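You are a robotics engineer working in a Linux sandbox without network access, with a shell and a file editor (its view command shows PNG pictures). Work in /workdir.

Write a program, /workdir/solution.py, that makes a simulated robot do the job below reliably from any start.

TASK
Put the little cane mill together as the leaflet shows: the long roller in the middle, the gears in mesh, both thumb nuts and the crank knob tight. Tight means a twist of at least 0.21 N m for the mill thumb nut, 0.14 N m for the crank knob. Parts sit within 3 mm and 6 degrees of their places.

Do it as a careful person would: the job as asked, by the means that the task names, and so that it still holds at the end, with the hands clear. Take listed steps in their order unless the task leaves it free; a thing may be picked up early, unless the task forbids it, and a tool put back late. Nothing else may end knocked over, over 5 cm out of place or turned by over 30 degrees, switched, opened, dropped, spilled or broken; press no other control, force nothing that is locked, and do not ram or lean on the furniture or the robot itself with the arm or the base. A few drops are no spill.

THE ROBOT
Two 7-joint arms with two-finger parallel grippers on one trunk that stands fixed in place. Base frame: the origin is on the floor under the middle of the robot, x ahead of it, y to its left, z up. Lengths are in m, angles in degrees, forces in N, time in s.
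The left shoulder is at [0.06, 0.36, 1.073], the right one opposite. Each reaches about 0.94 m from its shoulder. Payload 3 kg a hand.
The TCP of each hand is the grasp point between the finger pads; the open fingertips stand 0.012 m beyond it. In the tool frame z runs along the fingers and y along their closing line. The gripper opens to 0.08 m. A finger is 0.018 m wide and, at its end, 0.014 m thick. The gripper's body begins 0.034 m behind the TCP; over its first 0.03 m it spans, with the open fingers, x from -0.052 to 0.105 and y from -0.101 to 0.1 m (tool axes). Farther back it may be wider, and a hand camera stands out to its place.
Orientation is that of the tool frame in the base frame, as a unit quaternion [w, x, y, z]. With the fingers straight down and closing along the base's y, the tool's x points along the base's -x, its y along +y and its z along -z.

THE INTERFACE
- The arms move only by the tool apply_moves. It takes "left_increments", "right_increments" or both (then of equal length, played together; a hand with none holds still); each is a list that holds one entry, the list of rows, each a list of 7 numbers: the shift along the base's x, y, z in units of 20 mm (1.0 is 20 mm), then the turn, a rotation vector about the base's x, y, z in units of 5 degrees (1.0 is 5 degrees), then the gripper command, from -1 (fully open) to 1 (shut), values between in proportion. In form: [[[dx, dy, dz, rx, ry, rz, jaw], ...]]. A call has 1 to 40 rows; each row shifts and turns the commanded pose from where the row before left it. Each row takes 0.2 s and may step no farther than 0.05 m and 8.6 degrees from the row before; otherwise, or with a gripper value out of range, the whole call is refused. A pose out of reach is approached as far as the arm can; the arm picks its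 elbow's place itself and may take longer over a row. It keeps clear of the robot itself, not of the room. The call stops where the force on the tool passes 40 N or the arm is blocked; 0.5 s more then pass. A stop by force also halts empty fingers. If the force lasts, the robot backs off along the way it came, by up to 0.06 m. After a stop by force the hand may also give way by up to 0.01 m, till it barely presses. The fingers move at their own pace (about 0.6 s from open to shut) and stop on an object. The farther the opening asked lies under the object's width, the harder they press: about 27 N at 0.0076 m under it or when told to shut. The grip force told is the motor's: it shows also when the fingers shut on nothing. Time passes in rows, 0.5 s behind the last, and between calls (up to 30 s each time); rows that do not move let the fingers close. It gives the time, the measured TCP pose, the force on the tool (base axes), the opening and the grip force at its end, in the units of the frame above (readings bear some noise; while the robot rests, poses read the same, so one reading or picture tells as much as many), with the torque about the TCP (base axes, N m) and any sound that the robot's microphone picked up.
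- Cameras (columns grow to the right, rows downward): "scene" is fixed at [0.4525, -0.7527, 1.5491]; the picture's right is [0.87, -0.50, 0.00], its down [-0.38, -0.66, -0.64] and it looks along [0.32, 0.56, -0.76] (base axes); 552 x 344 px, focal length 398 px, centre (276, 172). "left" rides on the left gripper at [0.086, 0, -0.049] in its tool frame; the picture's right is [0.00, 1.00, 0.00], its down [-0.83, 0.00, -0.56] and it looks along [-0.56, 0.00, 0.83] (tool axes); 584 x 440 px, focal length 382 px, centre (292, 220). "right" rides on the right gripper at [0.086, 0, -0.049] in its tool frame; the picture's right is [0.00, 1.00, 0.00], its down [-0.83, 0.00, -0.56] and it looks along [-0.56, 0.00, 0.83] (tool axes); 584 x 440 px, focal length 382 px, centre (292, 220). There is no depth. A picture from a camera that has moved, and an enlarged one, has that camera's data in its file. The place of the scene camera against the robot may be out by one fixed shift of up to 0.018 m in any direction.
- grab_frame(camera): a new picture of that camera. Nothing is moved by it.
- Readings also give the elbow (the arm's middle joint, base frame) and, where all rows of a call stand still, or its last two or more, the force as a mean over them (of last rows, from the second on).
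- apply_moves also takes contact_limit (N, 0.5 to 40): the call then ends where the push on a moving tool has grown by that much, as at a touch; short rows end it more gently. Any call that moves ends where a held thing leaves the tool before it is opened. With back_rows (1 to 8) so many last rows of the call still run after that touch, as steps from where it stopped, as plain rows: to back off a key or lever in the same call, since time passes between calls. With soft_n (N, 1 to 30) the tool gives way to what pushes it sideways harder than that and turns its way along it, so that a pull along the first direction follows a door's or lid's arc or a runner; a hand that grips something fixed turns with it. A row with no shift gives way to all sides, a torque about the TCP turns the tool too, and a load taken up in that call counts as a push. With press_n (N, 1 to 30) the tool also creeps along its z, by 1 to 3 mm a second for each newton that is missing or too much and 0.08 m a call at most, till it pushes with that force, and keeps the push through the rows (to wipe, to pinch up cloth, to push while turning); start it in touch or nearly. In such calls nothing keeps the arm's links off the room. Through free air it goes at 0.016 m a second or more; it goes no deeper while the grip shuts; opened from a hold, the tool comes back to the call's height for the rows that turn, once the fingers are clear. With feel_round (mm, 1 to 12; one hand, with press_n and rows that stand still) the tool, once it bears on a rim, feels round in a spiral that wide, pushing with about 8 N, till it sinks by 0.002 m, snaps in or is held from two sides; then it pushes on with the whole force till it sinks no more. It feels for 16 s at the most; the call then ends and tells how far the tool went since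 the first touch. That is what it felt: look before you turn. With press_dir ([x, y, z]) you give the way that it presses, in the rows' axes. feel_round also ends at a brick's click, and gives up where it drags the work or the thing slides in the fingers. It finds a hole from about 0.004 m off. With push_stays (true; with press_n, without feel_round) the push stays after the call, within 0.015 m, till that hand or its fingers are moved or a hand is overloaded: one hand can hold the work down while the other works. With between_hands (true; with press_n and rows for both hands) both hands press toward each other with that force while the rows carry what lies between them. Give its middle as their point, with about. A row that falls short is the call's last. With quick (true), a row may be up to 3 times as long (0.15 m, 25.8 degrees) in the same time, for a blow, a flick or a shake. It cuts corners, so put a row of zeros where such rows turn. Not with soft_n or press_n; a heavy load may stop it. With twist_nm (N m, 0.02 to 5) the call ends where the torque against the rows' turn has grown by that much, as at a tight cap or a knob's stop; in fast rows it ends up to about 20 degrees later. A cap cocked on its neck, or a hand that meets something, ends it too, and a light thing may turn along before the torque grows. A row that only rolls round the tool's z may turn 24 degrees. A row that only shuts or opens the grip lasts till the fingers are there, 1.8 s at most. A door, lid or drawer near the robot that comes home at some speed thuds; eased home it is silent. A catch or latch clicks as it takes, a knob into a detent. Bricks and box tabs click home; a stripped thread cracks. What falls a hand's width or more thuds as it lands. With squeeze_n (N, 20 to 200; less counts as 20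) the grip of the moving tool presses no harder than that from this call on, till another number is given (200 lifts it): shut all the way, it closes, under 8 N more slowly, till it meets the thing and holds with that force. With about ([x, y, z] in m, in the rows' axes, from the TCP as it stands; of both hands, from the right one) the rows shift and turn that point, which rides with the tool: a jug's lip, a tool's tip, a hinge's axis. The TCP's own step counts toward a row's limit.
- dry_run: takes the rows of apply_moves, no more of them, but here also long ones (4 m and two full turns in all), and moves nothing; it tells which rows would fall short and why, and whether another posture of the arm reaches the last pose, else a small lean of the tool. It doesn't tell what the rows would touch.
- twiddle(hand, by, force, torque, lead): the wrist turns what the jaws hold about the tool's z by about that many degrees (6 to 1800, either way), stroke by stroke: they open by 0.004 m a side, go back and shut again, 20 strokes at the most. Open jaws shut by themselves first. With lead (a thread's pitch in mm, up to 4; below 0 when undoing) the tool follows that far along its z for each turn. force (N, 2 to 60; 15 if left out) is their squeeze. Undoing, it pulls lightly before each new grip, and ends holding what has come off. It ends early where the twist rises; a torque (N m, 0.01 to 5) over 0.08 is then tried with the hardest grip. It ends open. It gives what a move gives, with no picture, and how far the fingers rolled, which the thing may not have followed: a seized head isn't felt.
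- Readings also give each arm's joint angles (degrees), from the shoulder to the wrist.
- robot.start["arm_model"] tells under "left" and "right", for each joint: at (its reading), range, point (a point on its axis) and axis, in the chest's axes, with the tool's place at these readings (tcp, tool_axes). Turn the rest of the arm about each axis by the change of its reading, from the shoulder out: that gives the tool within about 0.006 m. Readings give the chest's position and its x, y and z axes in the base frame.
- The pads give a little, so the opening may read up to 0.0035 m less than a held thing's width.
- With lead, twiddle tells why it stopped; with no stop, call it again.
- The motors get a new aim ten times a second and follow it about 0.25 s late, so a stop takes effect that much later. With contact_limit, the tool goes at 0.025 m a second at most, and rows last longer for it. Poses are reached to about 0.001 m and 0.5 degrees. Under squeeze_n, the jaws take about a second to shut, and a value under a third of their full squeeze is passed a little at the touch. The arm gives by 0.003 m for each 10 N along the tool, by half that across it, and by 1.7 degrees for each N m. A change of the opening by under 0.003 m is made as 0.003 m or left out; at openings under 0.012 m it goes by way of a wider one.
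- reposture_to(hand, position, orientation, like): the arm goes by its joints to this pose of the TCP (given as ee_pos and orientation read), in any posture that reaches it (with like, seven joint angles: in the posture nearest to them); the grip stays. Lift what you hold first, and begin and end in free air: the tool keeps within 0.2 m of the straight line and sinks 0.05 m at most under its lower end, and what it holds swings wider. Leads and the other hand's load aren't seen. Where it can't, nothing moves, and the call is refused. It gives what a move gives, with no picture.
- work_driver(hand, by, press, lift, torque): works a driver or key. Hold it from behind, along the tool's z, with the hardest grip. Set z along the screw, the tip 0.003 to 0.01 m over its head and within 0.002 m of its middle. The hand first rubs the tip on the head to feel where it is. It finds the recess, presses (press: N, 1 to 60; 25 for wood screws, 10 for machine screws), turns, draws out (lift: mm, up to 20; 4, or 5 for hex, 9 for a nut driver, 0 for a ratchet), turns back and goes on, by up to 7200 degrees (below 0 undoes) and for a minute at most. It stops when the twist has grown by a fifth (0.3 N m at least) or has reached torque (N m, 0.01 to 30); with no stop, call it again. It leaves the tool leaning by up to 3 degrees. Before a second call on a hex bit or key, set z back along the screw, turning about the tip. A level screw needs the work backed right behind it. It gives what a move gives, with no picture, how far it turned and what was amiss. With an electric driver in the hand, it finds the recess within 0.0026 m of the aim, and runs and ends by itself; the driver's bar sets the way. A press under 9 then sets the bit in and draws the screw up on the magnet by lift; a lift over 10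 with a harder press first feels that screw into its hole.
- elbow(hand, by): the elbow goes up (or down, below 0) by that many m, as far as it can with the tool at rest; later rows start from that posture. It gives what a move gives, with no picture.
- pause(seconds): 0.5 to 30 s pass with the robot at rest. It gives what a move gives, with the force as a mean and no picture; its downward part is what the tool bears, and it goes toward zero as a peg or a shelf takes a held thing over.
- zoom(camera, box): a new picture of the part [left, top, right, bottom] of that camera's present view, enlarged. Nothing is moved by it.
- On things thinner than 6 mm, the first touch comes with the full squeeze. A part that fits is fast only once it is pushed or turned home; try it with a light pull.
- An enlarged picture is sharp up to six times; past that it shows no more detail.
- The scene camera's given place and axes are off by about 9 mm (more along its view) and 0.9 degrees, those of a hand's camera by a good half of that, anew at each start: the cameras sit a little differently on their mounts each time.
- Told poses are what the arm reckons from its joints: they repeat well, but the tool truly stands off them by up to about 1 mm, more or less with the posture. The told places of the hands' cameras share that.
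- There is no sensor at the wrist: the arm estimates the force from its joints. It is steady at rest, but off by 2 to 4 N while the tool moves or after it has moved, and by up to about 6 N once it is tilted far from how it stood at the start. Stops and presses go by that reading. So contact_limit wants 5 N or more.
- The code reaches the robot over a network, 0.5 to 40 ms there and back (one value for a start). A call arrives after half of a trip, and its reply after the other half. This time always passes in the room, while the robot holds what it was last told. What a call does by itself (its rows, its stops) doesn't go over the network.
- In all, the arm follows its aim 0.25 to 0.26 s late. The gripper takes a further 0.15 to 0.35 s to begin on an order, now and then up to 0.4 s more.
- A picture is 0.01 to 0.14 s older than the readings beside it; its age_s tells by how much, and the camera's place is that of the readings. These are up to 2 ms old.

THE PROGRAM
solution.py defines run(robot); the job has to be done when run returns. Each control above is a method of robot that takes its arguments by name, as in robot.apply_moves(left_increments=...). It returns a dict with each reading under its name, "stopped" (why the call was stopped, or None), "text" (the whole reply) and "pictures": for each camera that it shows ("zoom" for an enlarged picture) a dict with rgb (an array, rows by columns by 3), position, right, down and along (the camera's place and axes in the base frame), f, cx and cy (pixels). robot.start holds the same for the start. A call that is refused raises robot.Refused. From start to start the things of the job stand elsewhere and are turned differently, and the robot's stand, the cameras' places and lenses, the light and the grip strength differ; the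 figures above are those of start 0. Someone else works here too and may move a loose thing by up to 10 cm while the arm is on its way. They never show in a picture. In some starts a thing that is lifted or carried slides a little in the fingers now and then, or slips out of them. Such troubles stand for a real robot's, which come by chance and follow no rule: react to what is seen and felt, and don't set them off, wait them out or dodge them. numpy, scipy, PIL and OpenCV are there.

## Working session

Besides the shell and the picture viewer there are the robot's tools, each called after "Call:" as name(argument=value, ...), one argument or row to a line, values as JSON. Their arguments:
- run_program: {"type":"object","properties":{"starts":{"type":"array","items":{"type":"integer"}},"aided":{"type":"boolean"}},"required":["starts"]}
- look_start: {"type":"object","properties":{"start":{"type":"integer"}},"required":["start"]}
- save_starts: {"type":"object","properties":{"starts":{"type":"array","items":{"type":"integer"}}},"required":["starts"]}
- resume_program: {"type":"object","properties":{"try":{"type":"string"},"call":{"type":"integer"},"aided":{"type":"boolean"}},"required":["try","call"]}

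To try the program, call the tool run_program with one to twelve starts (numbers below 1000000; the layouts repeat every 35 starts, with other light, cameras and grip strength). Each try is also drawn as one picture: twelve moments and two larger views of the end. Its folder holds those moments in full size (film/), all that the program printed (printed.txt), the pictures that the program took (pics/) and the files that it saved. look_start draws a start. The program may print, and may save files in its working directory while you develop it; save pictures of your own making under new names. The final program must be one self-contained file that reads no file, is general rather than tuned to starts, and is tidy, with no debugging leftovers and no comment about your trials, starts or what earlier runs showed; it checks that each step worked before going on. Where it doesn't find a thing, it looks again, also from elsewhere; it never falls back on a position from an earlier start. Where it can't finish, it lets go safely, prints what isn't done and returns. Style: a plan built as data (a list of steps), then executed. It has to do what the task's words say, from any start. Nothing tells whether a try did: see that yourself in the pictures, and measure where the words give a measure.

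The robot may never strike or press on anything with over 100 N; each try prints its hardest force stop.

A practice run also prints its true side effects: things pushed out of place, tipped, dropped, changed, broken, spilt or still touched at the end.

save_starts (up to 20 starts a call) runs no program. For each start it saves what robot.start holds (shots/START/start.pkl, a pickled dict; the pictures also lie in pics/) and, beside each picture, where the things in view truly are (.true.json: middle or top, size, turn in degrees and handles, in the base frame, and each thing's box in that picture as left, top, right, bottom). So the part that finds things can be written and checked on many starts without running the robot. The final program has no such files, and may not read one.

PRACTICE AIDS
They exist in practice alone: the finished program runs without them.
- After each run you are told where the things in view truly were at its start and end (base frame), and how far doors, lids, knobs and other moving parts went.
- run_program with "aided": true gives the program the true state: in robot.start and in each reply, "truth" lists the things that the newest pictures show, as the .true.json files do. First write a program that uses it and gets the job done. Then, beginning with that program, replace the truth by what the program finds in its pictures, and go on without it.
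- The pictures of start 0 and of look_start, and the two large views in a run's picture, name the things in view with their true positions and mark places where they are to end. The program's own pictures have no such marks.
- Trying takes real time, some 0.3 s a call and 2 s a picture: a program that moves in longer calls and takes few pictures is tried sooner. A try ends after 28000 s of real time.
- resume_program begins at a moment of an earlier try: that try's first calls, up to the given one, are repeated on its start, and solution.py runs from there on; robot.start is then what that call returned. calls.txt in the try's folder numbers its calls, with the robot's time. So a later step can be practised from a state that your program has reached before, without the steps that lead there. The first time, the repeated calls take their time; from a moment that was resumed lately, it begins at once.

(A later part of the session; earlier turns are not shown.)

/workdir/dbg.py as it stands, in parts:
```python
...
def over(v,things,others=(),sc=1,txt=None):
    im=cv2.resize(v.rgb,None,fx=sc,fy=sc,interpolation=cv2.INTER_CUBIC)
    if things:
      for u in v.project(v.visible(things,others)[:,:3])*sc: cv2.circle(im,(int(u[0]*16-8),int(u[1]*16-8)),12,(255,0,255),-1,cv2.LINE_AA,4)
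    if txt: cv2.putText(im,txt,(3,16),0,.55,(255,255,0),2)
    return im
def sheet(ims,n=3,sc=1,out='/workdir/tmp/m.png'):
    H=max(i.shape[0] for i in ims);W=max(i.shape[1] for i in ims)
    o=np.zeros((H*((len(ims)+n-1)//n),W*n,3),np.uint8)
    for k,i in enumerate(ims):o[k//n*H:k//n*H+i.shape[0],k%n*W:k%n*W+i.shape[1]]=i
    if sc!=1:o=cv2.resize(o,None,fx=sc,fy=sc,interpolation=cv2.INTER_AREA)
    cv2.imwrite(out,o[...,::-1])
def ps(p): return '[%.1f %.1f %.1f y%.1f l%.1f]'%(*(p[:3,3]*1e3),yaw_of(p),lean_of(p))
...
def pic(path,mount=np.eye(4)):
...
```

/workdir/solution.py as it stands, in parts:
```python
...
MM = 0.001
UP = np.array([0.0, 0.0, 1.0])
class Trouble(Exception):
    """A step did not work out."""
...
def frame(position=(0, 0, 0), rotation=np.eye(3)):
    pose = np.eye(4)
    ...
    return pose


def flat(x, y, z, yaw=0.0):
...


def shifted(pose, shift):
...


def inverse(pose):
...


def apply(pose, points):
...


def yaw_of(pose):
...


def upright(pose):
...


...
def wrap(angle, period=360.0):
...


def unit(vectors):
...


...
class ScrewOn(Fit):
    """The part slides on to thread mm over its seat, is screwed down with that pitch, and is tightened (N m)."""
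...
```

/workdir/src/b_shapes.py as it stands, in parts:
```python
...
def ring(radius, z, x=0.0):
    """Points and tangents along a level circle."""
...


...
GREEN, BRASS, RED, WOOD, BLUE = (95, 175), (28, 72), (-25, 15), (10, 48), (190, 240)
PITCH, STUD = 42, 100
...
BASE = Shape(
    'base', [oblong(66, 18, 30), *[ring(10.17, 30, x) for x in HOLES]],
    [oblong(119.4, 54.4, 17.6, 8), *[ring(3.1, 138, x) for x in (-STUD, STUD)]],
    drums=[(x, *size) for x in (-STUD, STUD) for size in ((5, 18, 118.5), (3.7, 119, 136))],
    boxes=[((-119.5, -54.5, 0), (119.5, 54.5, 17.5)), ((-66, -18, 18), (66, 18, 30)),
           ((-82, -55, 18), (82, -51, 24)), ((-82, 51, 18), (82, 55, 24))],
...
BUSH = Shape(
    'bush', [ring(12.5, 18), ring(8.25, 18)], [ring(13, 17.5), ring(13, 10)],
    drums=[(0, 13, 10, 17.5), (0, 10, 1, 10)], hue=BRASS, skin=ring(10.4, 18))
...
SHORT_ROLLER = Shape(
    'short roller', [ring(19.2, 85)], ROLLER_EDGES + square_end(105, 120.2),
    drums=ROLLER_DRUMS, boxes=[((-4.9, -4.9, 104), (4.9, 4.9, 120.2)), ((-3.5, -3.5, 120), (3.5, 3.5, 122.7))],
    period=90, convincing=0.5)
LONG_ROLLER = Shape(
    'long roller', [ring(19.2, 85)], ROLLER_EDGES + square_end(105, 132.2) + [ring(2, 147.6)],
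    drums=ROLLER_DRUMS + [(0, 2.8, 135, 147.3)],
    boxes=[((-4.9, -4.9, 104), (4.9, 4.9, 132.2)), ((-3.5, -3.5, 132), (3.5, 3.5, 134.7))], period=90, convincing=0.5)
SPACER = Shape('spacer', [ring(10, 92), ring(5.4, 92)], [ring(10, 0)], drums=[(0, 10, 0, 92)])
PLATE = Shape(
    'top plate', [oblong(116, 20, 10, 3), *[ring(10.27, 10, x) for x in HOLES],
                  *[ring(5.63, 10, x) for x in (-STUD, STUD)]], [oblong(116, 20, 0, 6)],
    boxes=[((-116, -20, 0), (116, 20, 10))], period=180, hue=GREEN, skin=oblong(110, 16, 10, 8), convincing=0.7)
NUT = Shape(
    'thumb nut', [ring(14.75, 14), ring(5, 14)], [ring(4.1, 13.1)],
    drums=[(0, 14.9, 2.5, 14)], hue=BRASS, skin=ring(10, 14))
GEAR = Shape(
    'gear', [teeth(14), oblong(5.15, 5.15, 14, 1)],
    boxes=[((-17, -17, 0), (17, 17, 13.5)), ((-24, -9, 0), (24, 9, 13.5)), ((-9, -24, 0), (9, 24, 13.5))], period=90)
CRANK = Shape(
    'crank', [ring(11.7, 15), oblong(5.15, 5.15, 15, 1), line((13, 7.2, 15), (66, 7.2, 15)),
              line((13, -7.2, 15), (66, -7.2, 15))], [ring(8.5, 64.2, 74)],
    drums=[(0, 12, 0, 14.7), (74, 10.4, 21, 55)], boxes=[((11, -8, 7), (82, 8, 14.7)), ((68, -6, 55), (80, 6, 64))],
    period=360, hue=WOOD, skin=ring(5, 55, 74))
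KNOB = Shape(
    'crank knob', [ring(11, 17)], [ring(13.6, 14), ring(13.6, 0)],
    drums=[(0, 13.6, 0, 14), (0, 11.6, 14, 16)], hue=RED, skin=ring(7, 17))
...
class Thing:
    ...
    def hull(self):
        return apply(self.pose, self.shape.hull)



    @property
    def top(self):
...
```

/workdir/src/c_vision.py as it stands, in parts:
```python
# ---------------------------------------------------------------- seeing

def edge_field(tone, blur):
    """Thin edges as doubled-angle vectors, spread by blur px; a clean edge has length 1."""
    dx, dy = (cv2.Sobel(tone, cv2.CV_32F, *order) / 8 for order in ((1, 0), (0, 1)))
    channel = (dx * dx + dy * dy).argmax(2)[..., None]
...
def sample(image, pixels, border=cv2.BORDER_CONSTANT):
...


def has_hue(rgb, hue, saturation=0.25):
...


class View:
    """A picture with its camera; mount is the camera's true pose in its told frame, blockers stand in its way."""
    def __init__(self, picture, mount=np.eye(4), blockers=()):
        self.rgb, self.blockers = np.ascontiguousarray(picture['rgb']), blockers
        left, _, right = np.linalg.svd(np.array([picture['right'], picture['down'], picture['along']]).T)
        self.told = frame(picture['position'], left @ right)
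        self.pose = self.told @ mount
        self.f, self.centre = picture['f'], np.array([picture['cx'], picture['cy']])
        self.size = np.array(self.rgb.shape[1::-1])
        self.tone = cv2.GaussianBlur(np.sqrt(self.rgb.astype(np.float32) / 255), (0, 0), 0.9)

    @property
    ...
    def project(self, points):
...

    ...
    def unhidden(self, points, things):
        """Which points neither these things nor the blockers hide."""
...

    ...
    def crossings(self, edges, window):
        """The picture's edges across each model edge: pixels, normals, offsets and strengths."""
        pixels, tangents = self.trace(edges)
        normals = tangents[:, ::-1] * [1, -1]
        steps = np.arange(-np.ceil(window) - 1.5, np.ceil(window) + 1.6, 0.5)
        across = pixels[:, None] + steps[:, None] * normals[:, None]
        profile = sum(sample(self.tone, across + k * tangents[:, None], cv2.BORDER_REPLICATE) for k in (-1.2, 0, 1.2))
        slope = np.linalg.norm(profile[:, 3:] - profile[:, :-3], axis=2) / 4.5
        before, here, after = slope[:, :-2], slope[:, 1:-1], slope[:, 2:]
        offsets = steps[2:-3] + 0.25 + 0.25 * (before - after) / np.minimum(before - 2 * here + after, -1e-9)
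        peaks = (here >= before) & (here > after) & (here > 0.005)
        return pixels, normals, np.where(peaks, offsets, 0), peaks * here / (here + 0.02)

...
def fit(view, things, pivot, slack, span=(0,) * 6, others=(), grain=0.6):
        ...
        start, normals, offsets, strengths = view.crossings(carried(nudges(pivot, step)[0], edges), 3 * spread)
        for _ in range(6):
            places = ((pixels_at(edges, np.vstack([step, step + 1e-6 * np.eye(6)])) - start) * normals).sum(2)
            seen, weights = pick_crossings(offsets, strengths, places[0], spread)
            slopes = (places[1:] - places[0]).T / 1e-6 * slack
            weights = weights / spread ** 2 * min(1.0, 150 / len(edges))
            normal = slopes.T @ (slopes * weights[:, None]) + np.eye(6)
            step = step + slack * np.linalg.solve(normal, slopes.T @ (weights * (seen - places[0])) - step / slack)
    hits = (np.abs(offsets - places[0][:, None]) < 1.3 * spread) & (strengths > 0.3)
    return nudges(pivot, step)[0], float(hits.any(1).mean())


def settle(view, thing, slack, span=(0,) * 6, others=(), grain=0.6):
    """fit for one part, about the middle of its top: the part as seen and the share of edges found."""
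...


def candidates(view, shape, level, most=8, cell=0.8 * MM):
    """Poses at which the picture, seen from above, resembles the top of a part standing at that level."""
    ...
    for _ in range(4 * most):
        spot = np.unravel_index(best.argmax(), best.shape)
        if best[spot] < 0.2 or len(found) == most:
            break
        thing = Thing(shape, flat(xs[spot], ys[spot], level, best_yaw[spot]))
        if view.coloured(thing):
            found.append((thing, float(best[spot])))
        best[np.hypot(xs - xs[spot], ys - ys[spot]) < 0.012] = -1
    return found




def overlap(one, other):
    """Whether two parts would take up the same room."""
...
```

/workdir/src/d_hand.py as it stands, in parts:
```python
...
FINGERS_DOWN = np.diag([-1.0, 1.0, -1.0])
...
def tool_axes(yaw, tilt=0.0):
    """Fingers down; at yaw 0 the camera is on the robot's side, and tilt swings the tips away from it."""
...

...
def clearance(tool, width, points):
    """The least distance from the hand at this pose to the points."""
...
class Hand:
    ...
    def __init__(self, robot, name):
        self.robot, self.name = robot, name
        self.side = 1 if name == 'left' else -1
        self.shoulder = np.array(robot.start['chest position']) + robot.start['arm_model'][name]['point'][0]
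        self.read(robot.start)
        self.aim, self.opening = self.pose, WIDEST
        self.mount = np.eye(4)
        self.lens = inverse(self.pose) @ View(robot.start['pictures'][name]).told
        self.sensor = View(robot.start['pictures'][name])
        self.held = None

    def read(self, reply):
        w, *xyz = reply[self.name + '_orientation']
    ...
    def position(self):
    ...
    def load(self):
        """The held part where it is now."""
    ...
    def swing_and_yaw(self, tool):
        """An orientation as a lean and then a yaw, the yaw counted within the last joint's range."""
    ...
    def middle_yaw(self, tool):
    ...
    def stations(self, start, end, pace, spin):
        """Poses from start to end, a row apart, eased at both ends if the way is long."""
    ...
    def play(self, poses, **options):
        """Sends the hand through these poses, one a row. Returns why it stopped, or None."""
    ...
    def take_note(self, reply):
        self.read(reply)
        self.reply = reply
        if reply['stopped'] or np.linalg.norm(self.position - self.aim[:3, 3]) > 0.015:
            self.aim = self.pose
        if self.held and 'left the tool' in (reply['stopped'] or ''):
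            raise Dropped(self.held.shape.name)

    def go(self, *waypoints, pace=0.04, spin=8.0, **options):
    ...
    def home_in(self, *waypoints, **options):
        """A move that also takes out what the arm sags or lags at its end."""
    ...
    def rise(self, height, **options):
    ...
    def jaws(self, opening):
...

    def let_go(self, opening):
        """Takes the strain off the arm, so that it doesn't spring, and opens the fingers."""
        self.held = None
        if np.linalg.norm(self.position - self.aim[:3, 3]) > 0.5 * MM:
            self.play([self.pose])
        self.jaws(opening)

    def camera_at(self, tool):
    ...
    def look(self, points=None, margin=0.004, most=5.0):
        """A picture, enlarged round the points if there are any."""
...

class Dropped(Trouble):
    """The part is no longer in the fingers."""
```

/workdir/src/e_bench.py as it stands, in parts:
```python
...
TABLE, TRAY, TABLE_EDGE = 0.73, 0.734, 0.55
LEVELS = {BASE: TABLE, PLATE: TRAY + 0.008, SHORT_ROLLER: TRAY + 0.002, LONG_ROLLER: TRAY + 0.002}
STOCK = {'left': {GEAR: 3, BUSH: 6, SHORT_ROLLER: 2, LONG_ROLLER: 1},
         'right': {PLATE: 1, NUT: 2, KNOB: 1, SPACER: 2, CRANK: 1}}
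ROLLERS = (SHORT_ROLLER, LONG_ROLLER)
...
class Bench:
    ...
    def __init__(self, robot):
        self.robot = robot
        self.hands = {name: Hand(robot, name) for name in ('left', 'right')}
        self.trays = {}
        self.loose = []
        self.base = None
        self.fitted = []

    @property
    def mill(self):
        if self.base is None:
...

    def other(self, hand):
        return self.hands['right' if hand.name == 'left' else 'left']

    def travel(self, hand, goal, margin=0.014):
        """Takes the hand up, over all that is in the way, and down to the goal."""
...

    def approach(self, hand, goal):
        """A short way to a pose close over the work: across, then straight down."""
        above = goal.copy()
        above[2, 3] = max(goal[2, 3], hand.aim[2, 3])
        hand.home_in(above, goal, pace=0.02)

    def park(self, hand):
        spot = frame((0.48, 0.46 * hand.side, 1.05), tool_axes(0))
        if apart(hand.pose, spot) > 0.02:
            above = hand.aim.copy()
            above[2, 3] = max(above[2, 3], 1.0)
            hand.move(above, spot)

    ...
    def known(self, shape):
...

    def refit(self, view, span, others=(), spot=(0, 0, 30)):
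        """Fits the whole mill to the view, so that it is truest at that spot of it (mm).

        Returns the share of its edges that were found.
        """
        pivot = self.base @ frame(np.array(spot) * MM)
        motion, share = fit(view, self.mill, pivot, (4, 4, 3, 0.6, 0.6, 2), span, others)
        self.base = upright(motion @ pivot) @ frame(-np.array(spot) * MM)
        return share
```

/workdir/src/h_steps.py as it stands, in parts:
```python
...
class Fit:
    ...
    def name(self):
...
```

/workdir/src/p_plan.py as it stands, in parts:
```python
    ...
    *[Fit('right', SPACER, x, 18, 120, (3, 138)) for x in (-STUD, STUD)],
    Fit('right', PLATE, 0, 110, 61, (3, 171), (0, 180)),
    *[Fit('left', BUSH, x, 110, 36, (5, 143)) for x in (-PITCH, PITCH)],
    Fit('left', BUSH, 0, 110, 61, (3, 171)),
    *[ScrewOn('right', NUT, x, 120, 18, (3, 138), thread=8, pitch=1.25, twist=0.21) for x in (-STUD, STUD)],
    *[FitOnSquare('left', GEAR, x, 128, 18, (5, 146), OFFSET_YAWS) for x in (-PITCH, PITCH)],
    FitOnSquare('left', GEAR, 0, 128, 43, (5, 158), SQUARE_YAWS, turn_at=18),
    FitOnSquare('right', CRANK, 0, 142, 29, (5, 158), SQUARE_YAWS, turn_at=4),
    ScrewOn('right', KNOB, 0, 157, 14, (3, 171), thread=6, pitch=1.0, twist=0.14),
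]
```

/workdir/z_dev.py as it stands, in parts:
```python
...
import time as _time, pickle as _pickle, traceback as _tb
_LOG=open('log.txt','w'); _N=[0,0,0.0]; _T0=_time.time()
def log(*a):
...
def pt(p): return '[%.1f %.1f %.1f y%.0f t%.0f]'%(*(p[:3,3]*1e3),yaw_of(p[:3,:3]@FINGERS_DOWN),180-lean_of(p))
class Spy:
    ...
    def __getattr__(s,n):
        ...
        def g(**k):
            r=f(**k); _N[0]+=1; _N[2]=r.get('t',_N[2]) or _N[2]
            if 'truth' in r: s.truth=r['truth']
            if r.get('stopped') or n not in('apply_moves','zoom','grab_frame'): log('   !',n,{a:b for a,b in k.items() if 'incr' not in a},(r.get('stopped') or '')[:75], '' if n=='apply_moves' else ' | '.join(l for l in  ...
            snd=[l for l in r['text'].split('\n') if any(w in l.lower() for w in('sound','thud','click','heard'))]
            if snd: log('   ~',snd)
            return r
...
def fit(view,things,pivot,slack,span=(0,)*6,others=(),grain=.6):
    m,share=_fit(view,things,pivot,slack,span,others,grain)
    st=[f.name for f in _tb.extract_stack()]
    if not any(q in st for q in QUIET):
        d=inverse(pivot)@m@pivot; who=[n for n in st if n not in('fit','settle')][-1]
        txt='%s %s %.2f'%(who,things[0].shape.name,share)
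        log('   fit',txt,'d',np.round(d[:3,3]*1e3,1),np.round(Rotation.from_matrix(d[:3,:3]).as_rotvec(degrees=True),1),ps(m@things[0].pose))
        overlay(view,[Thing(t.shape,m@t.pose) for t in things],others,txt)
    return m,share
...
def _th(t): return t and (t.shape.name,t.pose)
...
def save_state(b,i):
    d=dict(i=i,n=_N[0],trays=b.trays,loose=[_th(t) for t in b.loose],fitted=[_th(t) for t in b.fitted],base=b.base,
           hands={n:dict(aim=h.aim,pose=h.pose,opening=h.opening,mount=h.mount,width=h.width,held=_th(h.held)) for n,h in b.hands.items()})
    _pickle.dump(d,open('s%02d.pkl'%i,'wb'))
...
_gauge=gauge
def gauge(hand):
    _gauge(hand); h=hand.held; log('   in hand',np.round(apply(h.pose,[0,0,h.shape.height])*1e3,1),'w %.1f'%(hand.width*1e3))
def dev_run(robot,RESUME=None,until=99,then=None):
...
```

View /workdir/tmp/m.png

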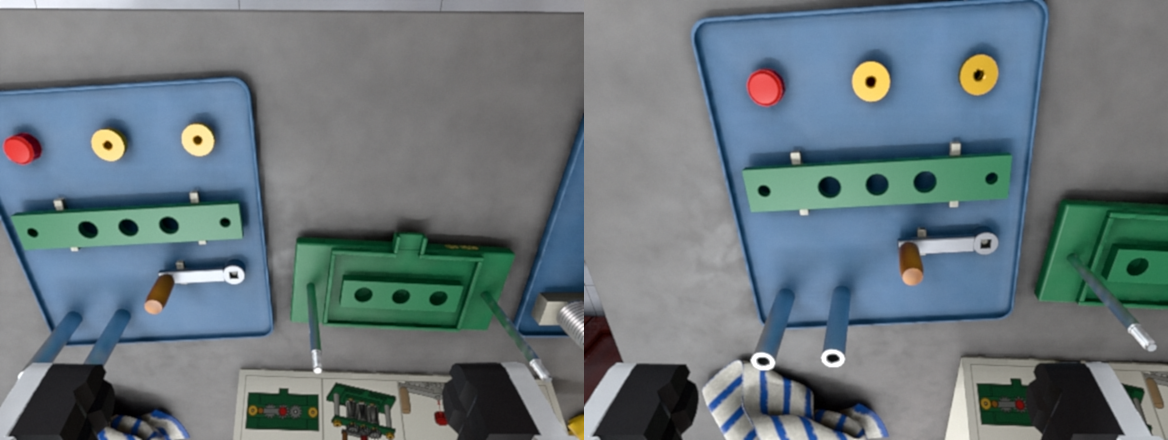

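```bash
cd /workdir && cat > t.py <<'E'
from dbg import *
v=View(pic('runs/026_start5/pics/080_right.png'))
for shape in STOCK['right']:
    slack, span = (4, 4, 4, 0, 0, 10), (2, 2, 0, 0, 0, shape.period / 2 if shape.round_top else 0)
    for thing, sc in candidates(v, shape, LEVELS.get(shape, TRAY)):
        t, share = settle(v, thing, slack, span)
        print(shape.name, '%.2f %.2f'%(sc,share), ps(t.pose))
mask = cv2.morphologyEx(has_hue(v.rgb, BLUE, 0.3).astype(np.uint8), cv2.MORPH_OPEN, np.ones((13, 13)))
print(mask.mean())
d=pickle.load(open('runs/026_start5/s01.pkl','rb')); print(d['trays'].keys())
E
python3 t.py; grep -n "tray" runs/026_start5/printed.txt | head
```

```text
top plate 0.64 0.85 [747.2 -436.0 748.6 y93.4 l0.0]
top plate 0.46 0.55 [750.3 -478.3 747.1 y93.4 l0.0]
top plate 0.44 0.56 [745.4 -393.8 746.6 y93.4 l0.0]
top plate 0.29 0.42 [742.8 -351.4 746.8 y93.4 l0.0]
top plate 0.28 0.39 [752.6 -520.7 747.5 y93.4 l0.0]
top plate 0.27 0.42 [745.9 -413.5 748.5 y93.4 l0.0]
top plate 0.26 0.43 [747.7 -455.7 750.5 y93.4 l0.0]
top plate 0.24 0.36 [743.5 -374.3 748.5 y93.4 l0.0]
thumb nut 0.67 0.13 [657.2 -354.3 734.8 y-6.6 l0.0]
thumb nut 0.58 0.24 [662.3 -441.1 737.8 y15.6 l0.0]
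thumb nut 0.23 0.53 [1046.2 -299.0 733.6 y5.1 l0.0]
crank knob 0.64 0.82 [667.9 -528.1 733.8 y-6.0 l0.0]
crank knob 0.33 0.34 [909.8 -739.3 734.2 y-0.0 l0.0]
spacer 0.69 0.91 [879.9 -474.0 738.6 y-0.0 l0.0]
spacer 0.60 0.86 [883.2 -534.8 738.9 y0.0 l0.0]
spacer 0.54 0.39 [659.7 -507.5 733.6 y-2.7 l0.0]
spacer 0.51 0.38 [768.8 -355.4 733.8 y3.2 l0.0]
spacer 0.37 0.23 [946.8 -451.5 735.2 y1.5 l0.0]
spacer 0.37 0.27 [720.8 -400.3 732.2 y5.8 l0.0]
spacer 0.34 0.22 [723.9 -433.9 731.8 y-2.4 l0.0]
spacer 0.34 0.20 [649.0 -375.6 734.4 y0.0 l0.0]
crank 0.56 0.86 [807.2 -332.7 742.7 y-86.6 l0.0]
crank 0.33 0.49 [797.7 -331.6 733.0 y-86.5 l0.0]
0.30675202366127025
dict_keys(['left'])
```

```bash
cd /workdir && cat > t.py <<'E'
from dbg import *
v=View(pic('runs/026_start5/pics/080_right.png'))
ims=[]
for shape in [NUT]:
    slack, span = (4, 4, 4, 0, 0, 10), (2, 2, 0, 0, 0, shape.period / 2 if shape.round_top else 0)
    for thing, sc in candidates(v, shape, LEVELS.get(shape, TRAY))[:2]:
        t, share = settle(v, thing, slack, span)
        for q in (thing,t):
            im=over(v,[q],sc=8); c=(v.project(q.top).mean(0)*8).astype(int)
            ims.append(im[c[1]-200:c[1]+200,c[0]-200:c[0]+200])
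sheet(ims,4,0.7)
E
python3 t.py; python3 - <<'E'
import json
for t in json.load(open('/workdir/shots/5/pics/000_scene.true.json'))['things']:
    if 'nut' in t['name'] or 'plate' in t['name'] or 'knob' in t['name']: print(t)
E
```

```text
{'name': 'mill top plate', 'centre': [0.749, -0.432, 0.747], 'size': [0.232, 0.04, 0.01], 'yaw': -86.0, 'tilt': 0, 'foot_top_z': [0.742, 0.752], 'box': [283, 58, 307, 116]}
```

View /workdir/tmp/m.png

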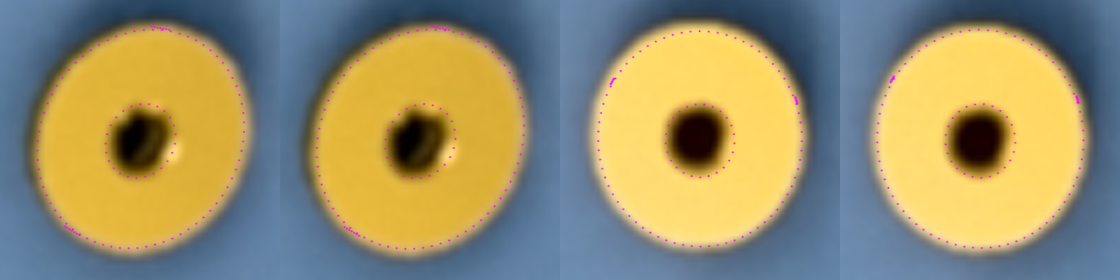

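```bash
cd /workdir && grep -h LIFT runs/026_start0/log.txt | cut -c1-160 | head -8; df -h /workdir | tail -1; du -sh runs; cat > t.py <<'E'
from dbg import *
p=pic('runs/026_start5/pics/080_right.png')
for g in (0.5,1,1.5,2.2):
    v=View(p)
    th=[t for t,_ in candidates(v,NUT,TRAY)[:2]]+[candidates(v,PLATE,LEVELS[PLATE])[0][0]]+[t for t,_ in candidates(v,SPACER,TRAY)[:2]]+[candidates(v,KNOB,TRAY)[0][0]]+[candidates(v,CRANK,TRAY)[0][0]]
    v.tone=cv2.GaussianBlur((v.rgb.astype(np.float32)/255)**g,(0,0),0.9)
    print(g,[(t.shape.name[:5],'%.2f %.1f'%(s,q.pose[2,3]*1e3)) for t in th for q,s in [settle(v,t,(4,4,8,0,0,10),(2,2,0,0,0,0))]])
E
python3 t.py
```

```text
 114  135.4 LIFT long roller 0 off [-0.9 -0.9 -0.2] [ 0  1 -1] [ 0  0 -3] [-1  0 -4] [ 0 -1 -7] [-1  0 -6]
 134  154.0 LIFT short roller 0 off [ 0.1 -0.2 -0.1] [0 2 0] [ 0  1 -4] [ 2  1 -4] [ 1  0 -4] [ 4  1 -4]
 154  171.6 LIFT short roller 0 off [-0.2  0.3  0.6] [0 0 1] [ 0  1 -4] [ 1  1 -5] [-1  1 -4] [ 0  1 -5]
 169  186.6 LIFT long roller 1 off [-0.6  0.3 -1. ] [0 0 0] [ 1  0 -7]
 188  204.7 LIFT short roller 1 off [ 0.2 -0.1 -0.3] [0 0 0] [ 2  1 -5]
 205  220.6 LIFT short roller 1 off [-0.5 -0.6  0.1] [0 1 0] [ 0  0 -6]
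 222  237.5 LIFT long roller 2 off [-0.1  0.5  1. ] [0 3 2] [ 1  3 -6]
 241  255.6 LIFT short roller 2 off [-0.4 -0.3 -0. ] [0 0 0] [ 1  0 -4]
/dev/vda        252G  2.4G   79G   3% /
937M	runs
0.5 [('thumb', '0.77 738.7'), ('thumb', '0.77 738.8'), ('top p', '0.85 748.8'), ('space', '0.90 739.1'), ('space', '0.88 739.4'), ('crank', '0.81 734.3'), ('crank', '0.86 743.3')]
1 [('thumb', '0.78 740.7'), ('thumb', '0.77 741.8'), ('top p', '0.93 749.3'), ('space', '0.94 739.6'), ('space', '0.93 739.8'), ('crank', '0.81 738.8'), ('crank', '0.89 741.7')]
1.5 [('thumb', '0.86 741.5'), ('thumb', '0.86 744.0'), ('top p', '0.93 749.5'), ('space', '0.95 740.2'), ('space', '0.96 740.2'), ('crank', '0.82 739.7'), ('crank', '0.91 741.0')]
2.2 [('thumb', '0.89 739.0'), ('thumb', '0.95 741.6'), ('top p', '0.93 749.6'), ('space', '0.96 740.5'), ('space', '0.96 740.3'), ('crank', '0.85 739.1'), ('crank', '0.93 740.7')]
```

```bash
cd /workdir && cp -r src src_old && python3 - <<'E'
import re
p='src/c_vision.py'; s=open(p).read()
s=s.replace("""        self.tone = cv2.GaussianBlur(np.sqrt(self.rgb.astype(np.float32) / 255), (0, 0), 0.9)
""","""        self.light = cv2.GaussianBlur((self.rgb.astype(np.float32) / 255) ** 2.2, (0, 0), 0.9)
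        self.tone = self.light ** TONE
        self.grain = float(np.median(np.linalg.norm(self.tone[2:] - self.tone[:-2], axis=2))) / 2
""")
s=s.replace("""        profile = sum(sample(self.tone, across + k * tangents[:, None], cv2.BORDER_REPLICATE) for k in (-1.2, 0, 1.2))
        slope = np.linalg.norm(profile[:, 3:] - profile[:, :-3], axis=2) / 4.5
""","""        profile = np.mean([sample(self.light, across + k * tangents[:, None], cv2.BORDER_REPLICATE) for k in (-1.2, 0, 1.2)], 0)
        profile *= TONE * (profile.mean(1, keepdims=True) + 0.002) ** (TONE - 1)
        slope = np.linalg.norm(profile[:, 3:] - profile[:, :-3], axis=2) / 1.5
""")
s=s.replace("peaks = (here >= before) & (here > after) & (here > 0.005)","peaks = (here >= before) & (here > after) & (here > max(0.004, 2 * self.grain))")
s=s.replace("""    hits = (np.abs(offsets - places[0][:, None]) < 1.3 * spread) & (strengths > 0.3)
""","""    hits = (np.abs(offsets - places[0][:, None]) < max(1.1, 0.27 * per_mm)) & (strengths > 0.28)
""")
s=s.replace("# ---------------------------------------------------------------- seeing\n","# ---------------------------------------------------------------- seeing\n\nTONE = 0.23  # the power of light in which contrast counts alike in sun and shade\n\n")
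s=s.replace("    return found\n\n\n\n\ndef overlap","    return found\n\n\ndef overlap")
open(p,'w').write(s)
p='src/b_shapes.py'; s=open(p).read()
s=s.replace("        return apply(self.pose, self.shape.hull)\n\n\n\n","        return apply(self.pose, self.shape.hull)\n\n")
open(p,'w').write(s)
E
cat > src/g_handling.py <<'E'
# ---------------------------------------------------------------- taking and placing

@dataclass
class Grip:
    """How a part is held: its width there, how high over its foot the fingertips end (mm),
    the hand's yaws and tilts to choose from, and how far along the part the hand sits (mm)."""
    width: float
    tips: float
    yaws: tuple = (0,)
    tilts: tuple = (0, 10, 20, 30)
    along: float = 0

    def poses(self):
        """The tool's poses in the part's frame."""
        for yaw, tilt in itertools.product(self.yaws, self.tilts):
            height = self.tips + 12 * np.cos(np.radians(tilt)) + 9 * abs(np.sin(np.radians(tilt)))
            yield frame(np.array([self.along, 0, height]) * MM, tool_axes(yaw, tilt))


GRIPS = {
    BUSH: Grip(26, 11.5), SHORT_ROLLER: Grip(9.8, 107, tilts=(0, 12, 18, 24, 30)),
    LONG_ROLLER: Grip(9.8, 110, tilts=(0, 12, 18, 24, 30)), SPACER: Grip(20, 80),
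    PLATE: Grip(40, 2.5, tilts=(0,), along=32), NUT: Grip(30, 3, tilts=(0,)),
    GEAR: Grip(47.3, 4, yaws=(15, 45, 75), tilts=(0, 10)), CRANK: Grip(24, 3, tilts=(0, 10, 20)),
    KNOB: Grip(28, 7, tilts=(0,))}
GAP = 0.006  # between each open finger and the part
HOVER = 0.01  # between a carried part and what it goes onto


def turns(pose, period):
    """The poses in which a part with this period looks the same."""
    return [pose @ flat(0, 0, 0, yaw) for yaw in np.arange(0, 360, period or 15)]


def awkwardness(hand, tool, width, obstacles):
    """How little the hand would like to come down to this pose: 0 is easy, from 10 on it can't be done."""
    strain = max(hand.strain(tool), hand.strain(shifted(tool, 0.1 * UP)) - 0.1)
    if strain > 0.95:
        return 20 + strain
    room = min(clearance(shifted(tool, height * UP), width, obstacles) for height in (0, 0.025, 0.06))
    twist = abs(hand.swing_and_yaw(tool)[1] - hand.middle_yaw(tool) - 45 * hand.side)
    return strain ** 2 + twist / 300 + 3 * max(0.0, 1 - room / 0.008) ** 2 + (10 if room < 0.0005 else 0)


def nearby(points, pose, radius=0.17):
    return points[np.linalg.norm(points[:, :2] - pose[:2, 3], axis=1) < radius]


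def take(bench, hand, thing, tool, width):
    """Picks the part up with the tool at this pose in the part's frame, where it is that wide."""
    shape = thing.shape
    hand.jaws(width + 2 * GAP)
    hover = shifted(thing.pose @ tool, 0.04 * UP)
    bench.travel(hand, shifted(hover, max(0.0, thing.hull[:, 2].max() + 0.02 - hover[2, 3]) * UP))
    seen, share = settle(hand.look(thing.hull), thing, (3, 3, 1.5, 0, 0, 4), (5, 5, 0, 0, 0, 6 if shape.period else 0),
                         bench.mill + [other for other in bench.loose if other is not thing])
    if share < shape.convincing:
        bench.loose.remove(thing)
        raise Trouble(f'the {shape.name} is no longer where it was')
    thing.pose = seen.pose
    goal = thing.pose @ tool
    hand.home_in(shifted(goal, 0.022 * UP))
    bench.loose.remove(thing)
    if hand.go(goal, pace=0.005, contact_limit=9):
        raise Trouble(f'the fingers met something beside the {shape.name}')
    hand.jaws(0)
    if not -0.0045 < hand.width - width < 0.0015:
        raise Trouble(f'the fingers did not close on the {shape.name}')
    hand.hold(thing)
    hand.rise(0.03, pace=0.008)


def gauge(hand, others):
    """Measures how the part sits in the fingers."""
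    load = hand.load
    sideways = unit(np.cross(hand.pose[:3, 1], load.pose[:3, 2]))
    pivot = frame(hand.position, np.column_stack([sideways, np.cross(load.pose[:3, 2], sideways), load.pose[:3, 2]]))
    view = hand.look(load.hull)
    fits = [fit(view, [load], pivot, (2, 1, 2, 0.5, 2, 2), span, others) for span in ((1.5, 1, 1.5, 0, 2, 0), (8, 0, 8, 0, 15, 0))]
    motion, share = fits[int(fits[1][1] > fits[0][1] + 0.05)]
    if share < load.shape.convincing:
        raise Trouble(f'the {load.shape.name} does not sit well in the fingers')
    hand.held = Thing(load.shape, inverse(hand.pose) @ motion @ load.pose)


def lower(hand, seat, entry, until=-0.005):
    """Lowers the load from just over the entry till it bears. Returns how much it stays short of its seat."""
    goal = seat @ inverse(hand.held.pose)
    for limit in (9, 13):
        poses = [hand.aim]
        for height, pace in ((entry - 0.004, 0.002), (0.004, 0.004), (-0.005, 0.0015)):
            height = max(height, until)
            if goal[2, 3] + height < poses[-1][2, 3] - 1e-4:
                poses += hand.stations(poses[-1], frame((*hand.aim[:2, 3], goal[2, 3] + height), hand.aim[:3, :3]), pace, 8)
        hand.play(poses[1:], contact_limit=limit)
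        short = hand.position[2] - goal[2, 3]
        if not max(until, 0) + 0.003 < short < entry - 0.004:
            break
    return short


def feed(hand, seat, entry, until=-0.005):
    """Lowers the load, feeling round wherever it stops on a rim. Returns whether it came down far enough."""
    for feelings in range(4):
        short = lower(hand, seat, entry, until)
        if short < max(until, 0) + 0.003 or feelings == 3:
            break
        height = hand.position[2]
        hand.feel_round()
        if hand.position[2] > height - 0.001:
            return False
    return -0.0035 < short < max(until, 0) + 0.003


E
cat > src/h_steps.py <<'E'
# ---------------------------------------------------------------- the kinds of step

@dataclass
class Fit:
    """One part goes to its seat, x along the row and level over the table (mm).

    entry is the height over the seat at which it first meets the mill, mark the radius and the level
    of what it meets there, and yaws the turns at which it may sit.
    """
    hand: str
    shape: Shape
    x: float
    level: float
    entry: float
    mark: tuple
    yaws: tuple = tuple(range(0, 360, 15))

    @property
    def name(self):
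        return f'fit the {self.shape.name} at {self.x:+} mm, {self.level} mm up'

    def seat(self, bench, yaw):
        return bench.base @ flat(self.x * MM, 0, self.level * MM, yaw)

    def hover(self, seat):
        return shifted(seat, (self.entry * MM + HOVER) * UP)

    def marked(self, bench):
        return apply(bench.base, ring(self.mark[0], self.mark[1] + 0.5, self.x)[:, :3])

    def choose(self, bench, hand):
        """The part to take, the tool's pose on it and the yaw at which to seat it."""
        grip, mill = GRIPS[self.shape], bench.mill
        width = grip.width * MM + 2 * GAP
        there = nearby(bench.obstacles(), self.seat(bench, 0))

        def cost_of_seating(tool, yaw):
            seat = self.seat(bench, yaw)
            cost = awkwardness(hand, seat @ tool, width - GAP, there) + bench.whim()
            if cost < 10:
                camera = hand.camera_at(self.hover(seat) @ tool)
                for weight, points in ((6, Thing(self.shape, self.hover(seat)).top), (2, self.marked(bench))):
                    cost += weight * (1 - camera.unhidden(points, mill).mean())
            return cost

        options = []
        for tool in grip.poses():
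            seating, yaw = min((cost_of_seating(tool, yaw), yaw) for yaw in self.yaws)
            for thing in bench.known(self.shape):
                here = nearby(bench.obstacles(but=thing), thing.pose)
                options += [(seating + awkwardness(hand, pose @ tool, width, here) + 6 * (1 + tool[2, 2]) + bench.whim(),
                             thing, pose, tool, yaw) for pose in turns(thing.pose, self.shape.period)]
        if not options:
            raise Trouble(f'no {self.shape.name} is to be seen')
        _, thing, thing.pose, tool, yaw = min(options, key=lambda option: option[0])
        return thing, tool, yaw

    def sight(self, bench, hand, yaw):
        """Measures the mill from where the hand will bring the part. Returns the seat."""
        spot = (self.x, 0, self.mark[1])
        if bench.refit(hand.look(), (4, 4, 3, 0, 0, 1), spot) < BASE.convincing:
            raise Trouble('the mill is not where it was')
        if self.mark[0] < STUD:
            bench.refit(hand.look(self.marked(bench), margin=0.014), (0,) * 6, spot, (0.7, 0.7, 0.4, 0, 0, 0.2))
        return self.seat(bench, yaw)

    def insert(self, bench, hand, seat, yaw):
        return feed(hand, seat, self.entry * MM)

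    def check(self, bench, hand, seat):
        thing = Thing(self.shape, seat)
        seen, share = settle(hand.look(thing.hull), thing, (2, 2, 2, 1, 1, 3), (2, 2, 3, 0, 0, 0), bench.mill)
        if share < 0.8 * self.shape.convincing or np.abs(seen.top - thing.top).mean(0).max() > 0.0035:
            raise Trouble(f'the {self.shape.name} is not seen in its seat')

    def __call__(self, bench):
        hand, width = bench.hands[self.hand], GRIPS[self.shape].width * MM
        thing, tool, yaw = self.choose(bench, hand)
        hand.jaws(width + 2 * GAP)
        bench.travel(hand, self.hover(self.seat(bench, yaw)) @ tool)
        seat = self.sight(bench, hand, yaw)
        take(bench, hand, thing, tool, width)
        for _ in range(3):
            bench.travel(hand, self.hover(seat) @ inverse(hand.held.pose))
            gauge(hand, bench.mill)
            hand.home_in(self.hover(seat) @ inverse(hand.held.pose), pace=0.005, spin=3)
            if self.insert(bench, hand, seat, yaw):
                break
        else:
            raise Trouble(f'the {self.shape.name} does not go in')
        seat = flat(*seat[:3, 3], yaw_of(hand.load.pose))
        hand.let_go(hand.width + 1.5 * GAP)
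        hand.rise(0.045, pace=0.015)
        self.check(bench, hand, seat)
        bench.fitted.append(Thing(self.shape, flat(self.x * MM, 0, self.level * MM, yaw_of(inverse(bench.base) @ seat))))


@dataclass
class FitOnSquare(Fit):
    """The part goes onto a roller's square as that stands, and is turned with it to its yaw at turn_at mm over the seat."""
    turn_at: float = 6

    def roller(self, bench):
        return next(part for part in bench.fitted if part.shape in ROLLERS and abs(part.pose[0, 3] - self.x * MM) < 0.01)

    def sight(self, bench, hand, yaw):
        seat, part = super().sight(bench, hand, yaw), self.roller(bench)
        roller = Thing(part.shape, bench.base @ part.pose)
        others = [thing for thing in bench.mill if thing.shape not in ROLLERS]
        view = hand.look(roller.hull[roller.hull[:, 2] > seat[2, 3] - 0.005])
        seen, share = settle(view, roller, (0.7, 0.7, 0.7, 0, 0, 15), (1, 1, 0, 0, 0, 45), others, grain=0.3)
        if share < 0.4:
            raise Trouble("the roller's square is not to be seen")
        part.pose = flat(*part.pose[:3, 3], yaw_of(inverse(bench.base) @ seen.pose))
        return flat(*seen.pose[:2, 3], seat[2, 3], yaw_of(seat) + wrap(yaw_of(seen.pose) - yaw_of(seat), 90))

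    def insert(self, bench, hand, seat, yaw):
        if not feed(hand, seat, self.entry * MM, self.turn_at * MM):
            return False
        load = hand.load.pose
        wanted = flat(*load[:2, 3], seat[2, 3] + self.turn_at * MM, yaw_of(self.seat(bench, yaw)))
        hand.go(wanted @ inverse(upright(load)) @ hand.pose, pace=0.004, spin=3)
        self.roller(bench).pose = flat(*self.roller(bench).pose[:3, 3], yaw)
        if abs(lower(hand, seat, self.entry * MM)) > 0.003:
            raise Trouble(f'the {self.shape.name} does not go down its square')
        return True


@dataclass
class Tighten:
    """The part that rests on its thread is screwed down to its level (mm) with that pitch, and tightened (N m)."""
    hand: str
    shape: Shape
    x: float
    level: float
    pitch: float
    twist: float

    @property
    def name(self):
        return f'tighten the {self.shape.name} at {self.x:+} mm'

    def stroke_range(self, bench, hand, spot):
        """The widest run of yaws, from the highest, through which the hand turns freely there."""
        width, obstacles = GRIPS[self.shape].width * MM + 2 * GAP, nearby(bench.obstacles(), frame(spot))
        yaws = hand.middle_yaw(frame(spot, FINGERS_DOWN)) + np.arange(145, -146, -5)
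        free = [clearance(frame(spot, tool_axes(yaw)), width, obstacles[obstacles[:, 2] > spot[2] - 0.008]) > 0.003 for yaw in yaws]
        runs = [[yaw for yaw, _ in run] for is_free, run in itertools.groupby(zip(yaws, free), key=lambda pair: pair[1]) if is_free]
        run = max(runs, key=len)
        return run[0], run[-1]

    def __call__(self, bench):
        hand, grip = bench.hands[self.hand], GRIPS[self.shape]
        part = next(p for p in bench.fitted if p.shape is self.shape and abs(p.pose[0, 3] - self.x * MM) < 0.01)
        lift = (grip.tips + 12) * MM * UP
        high, low = self.stroke_range(bench, hand, apply(bench.base, np.array([self.x, 0, self.level]) * MM) + lift)
        log('   range', high, low)
        hand.jaws(grip.width * MM + 0.008)
        for call in range(6):
            thing = Thing(self.shape, bench.base @ part.pose)
            bench.travel(hand, frame(thing.pose[:3, 3] + lift + 0.03 * UP, tool_axes(high - 50)))
            seen, share = settle(hand.look(thing.hull), thing, (1.5, 1.5, 4, 0, 0, 0), (1.5, 1.5, 8, 0, 0, 0))
            hand.look()
            part.pose = inverse(bench.base) @ seen.pose
            log('   height %.1f' % (part.pose[2, 3] / MM - self.level))
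            if call and stop:
                break
            hand.home_in(frame(seen.pose[:3, 3] + lift, tool_axes(high - 50)), pace=0.008)
            r = hand.robot.twiddle(hand=hand.name, by=1500, lead=self.pitch, torque=self.twist * 1.3)
            hand.read(r); hand.aim = hand.pose; hand.opening = hand.width
            log('   after', pt(hand.pose), hand.width)
            stop = r['stopped']
            hand.rise(0.03, pace=0.01)


E
python3 - <<'E'
p='/workdir/src/d_hand.py'; s=open(p).read()
s=s.replace("""        if self.held and 'left the tool' in (reply['stopped'] or ''):
            raise Dropped(self.held.shape.name)
""","""        if self.held and ('left the tool' in (reply['stopped'] or '') or self.width < self.held_width - 0.006):
            name, self.held = self.held.shape.name, None
            raise Trouble(f'the {name} slipped out of the fingers')
""")
s=s.replace("        self.held = None\n\n    def read","        self.held, self.held_width = None, 0.0\n\n    def read")
s=s.replace("""    def let_go(self, opening):""","""    def hold(self, thing):
        \"\"\"Takes note of the part on which the fingers have shut.\"\"\"
        self.held, self.held_width = Thing(thing.shape, inverse(self.pose) @ thing.pose), self.width

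    def feel_round(self):
        \"\"\"Presses the load down and feels in a spiral for the way in.\"\"\"
        self.play([self.aim] * 3, press_n=10, press_dir=[0, 0, -1], feel_round=3)
        self.aim = self.pose

    def let_go(self, opening):""")
s=s.replace('''

class Dropped(Trouble):
    """The part is no longer in the fingers."""
''','')
open(p,'w').write(s)
p='/workdir/src/e_bench.py'; s=open(p).read()
s=s.replace("def refit(self, view, span, others=(), spot=(0, 0, 30)):","def refit(self, view, span, spot=(0, 0, 30), slack=(4, 4, 3, 0.6, 0.6, 2)):")
s=s.replace("fit(view, self.mill, pivot, (4, 4, 3, 0.6, 0.6, 2), span, others)","fit(view, self.mill, pivot, slack, span)")
s=s.replace("        self.fitted = []\n","        self.fitted = []\n        self.setbacks = 0\n        self.dice = np.random.default_rng(0)\n")
s=s.replace("    def other(self, hand):",'''    def whim(self):
        """A random cost that makes each new attempt at a step go about it a little differently."""
        return self.setbacks * self.dice.uniform(0, 0.6)

    def other(self, hand):''')
a=s.index("    def approach(self"); b=s.index("    def park(")
s=s[:a]+s[b:]
open(p,'w').write(s)
p='/workdir/src/p_plan.py'; s=open(p).read()
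s=s.replace("(3, 171), (0, 180))","(STUD, 138), (0, 180))")
s=s.replace("    *[ScrewOn('right', NUT, x, 120, 18, (3, 138), thread=8, pitch=1.25, twist=0.21) for x in (-STUD, STUD)],\n",
"    *[step for x in (-STUD, STUD)\n      for step in (Fit('right', NUT, x, 128, 10, (3, 138)), Tighten('right', NUT, x, 120, pitch=1.25, twist=0.21))],\n")
s=s.replace("    ScrewOn('right', KNOB, 0, 157, 14, (3, 171), thread=6, pitch=1.0, twist=0.14),\n","    Fit('right', KNOB, 0, 163, 8, (3, 171)),\n    Tighten('right', KNOB, 0, 157, pitch=1.0, twist=0.14),\n")
open(p,'w').write(s)
p='/workdir/z_dev.py'; s=open(p).read()
s=s.replace("""def gauge(hand):
    _gauge(hand);""","""def gauge(hand,*a):
    _gauge(hand,*a);""")
s=s.replace("""    st=[f.name for f in _tb.extract_stack()]
""","""    st=[f.name for f in _tb.extract_stack()]
    _pickle.dump(dict(n=_N[0],who=[n for n in st if n not in('fit','settle')][-2:],crc=_zlib.crc32(view.rgb.tobytes()),pose=view.pose,blockers=[(t.shape.boxes,t.pose) for t in view.blockers],things=[_th(t) for t in things],pivot=pivot,slack=slack,span=span,others=[_th(t) for t in others],grain=grain,m=m,share=share),_FITS); _FITS.flush()
""")
s=s.replace("_LOG=open(","import zlib as _zlib; _FITS=open('fits.pkl','wb')\n_LOG=open(")
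s=s.replace("if r.get('stopped') or n not in('apply_moves','zoom','grab_frame'):","if 'feel_round' in k: log('   feel',r['stopped'],' | '.join(l for l in r['text'].split('\\n') if not l.strip().startswith(('left_','right_','t:','chest')))[:400])\n            elif r.get('stopped') and 'contact_limit' not in k or n not in('apply_moves','zoom','grab_frame'):")
s=s.replace("if not l.startswith(('left','right','t:','chest',' t:')))[:400])","if not l.strip().startswith(('left_','right_','t:','chest')))[:500])")
s=s.replace("held=_th(h.held))","held=_th(h.held),held_width=h.held_width)")
open(p,'w').write(s)
E
echo > extra.py; sh go.sh "" "" 99; python3 -c "
import ast;print(len(open('/workdir/solution.py').read().split('\n')))"; python3 -m pyflakes solution.py 2>/dev/null | head
```

```text
1482
```

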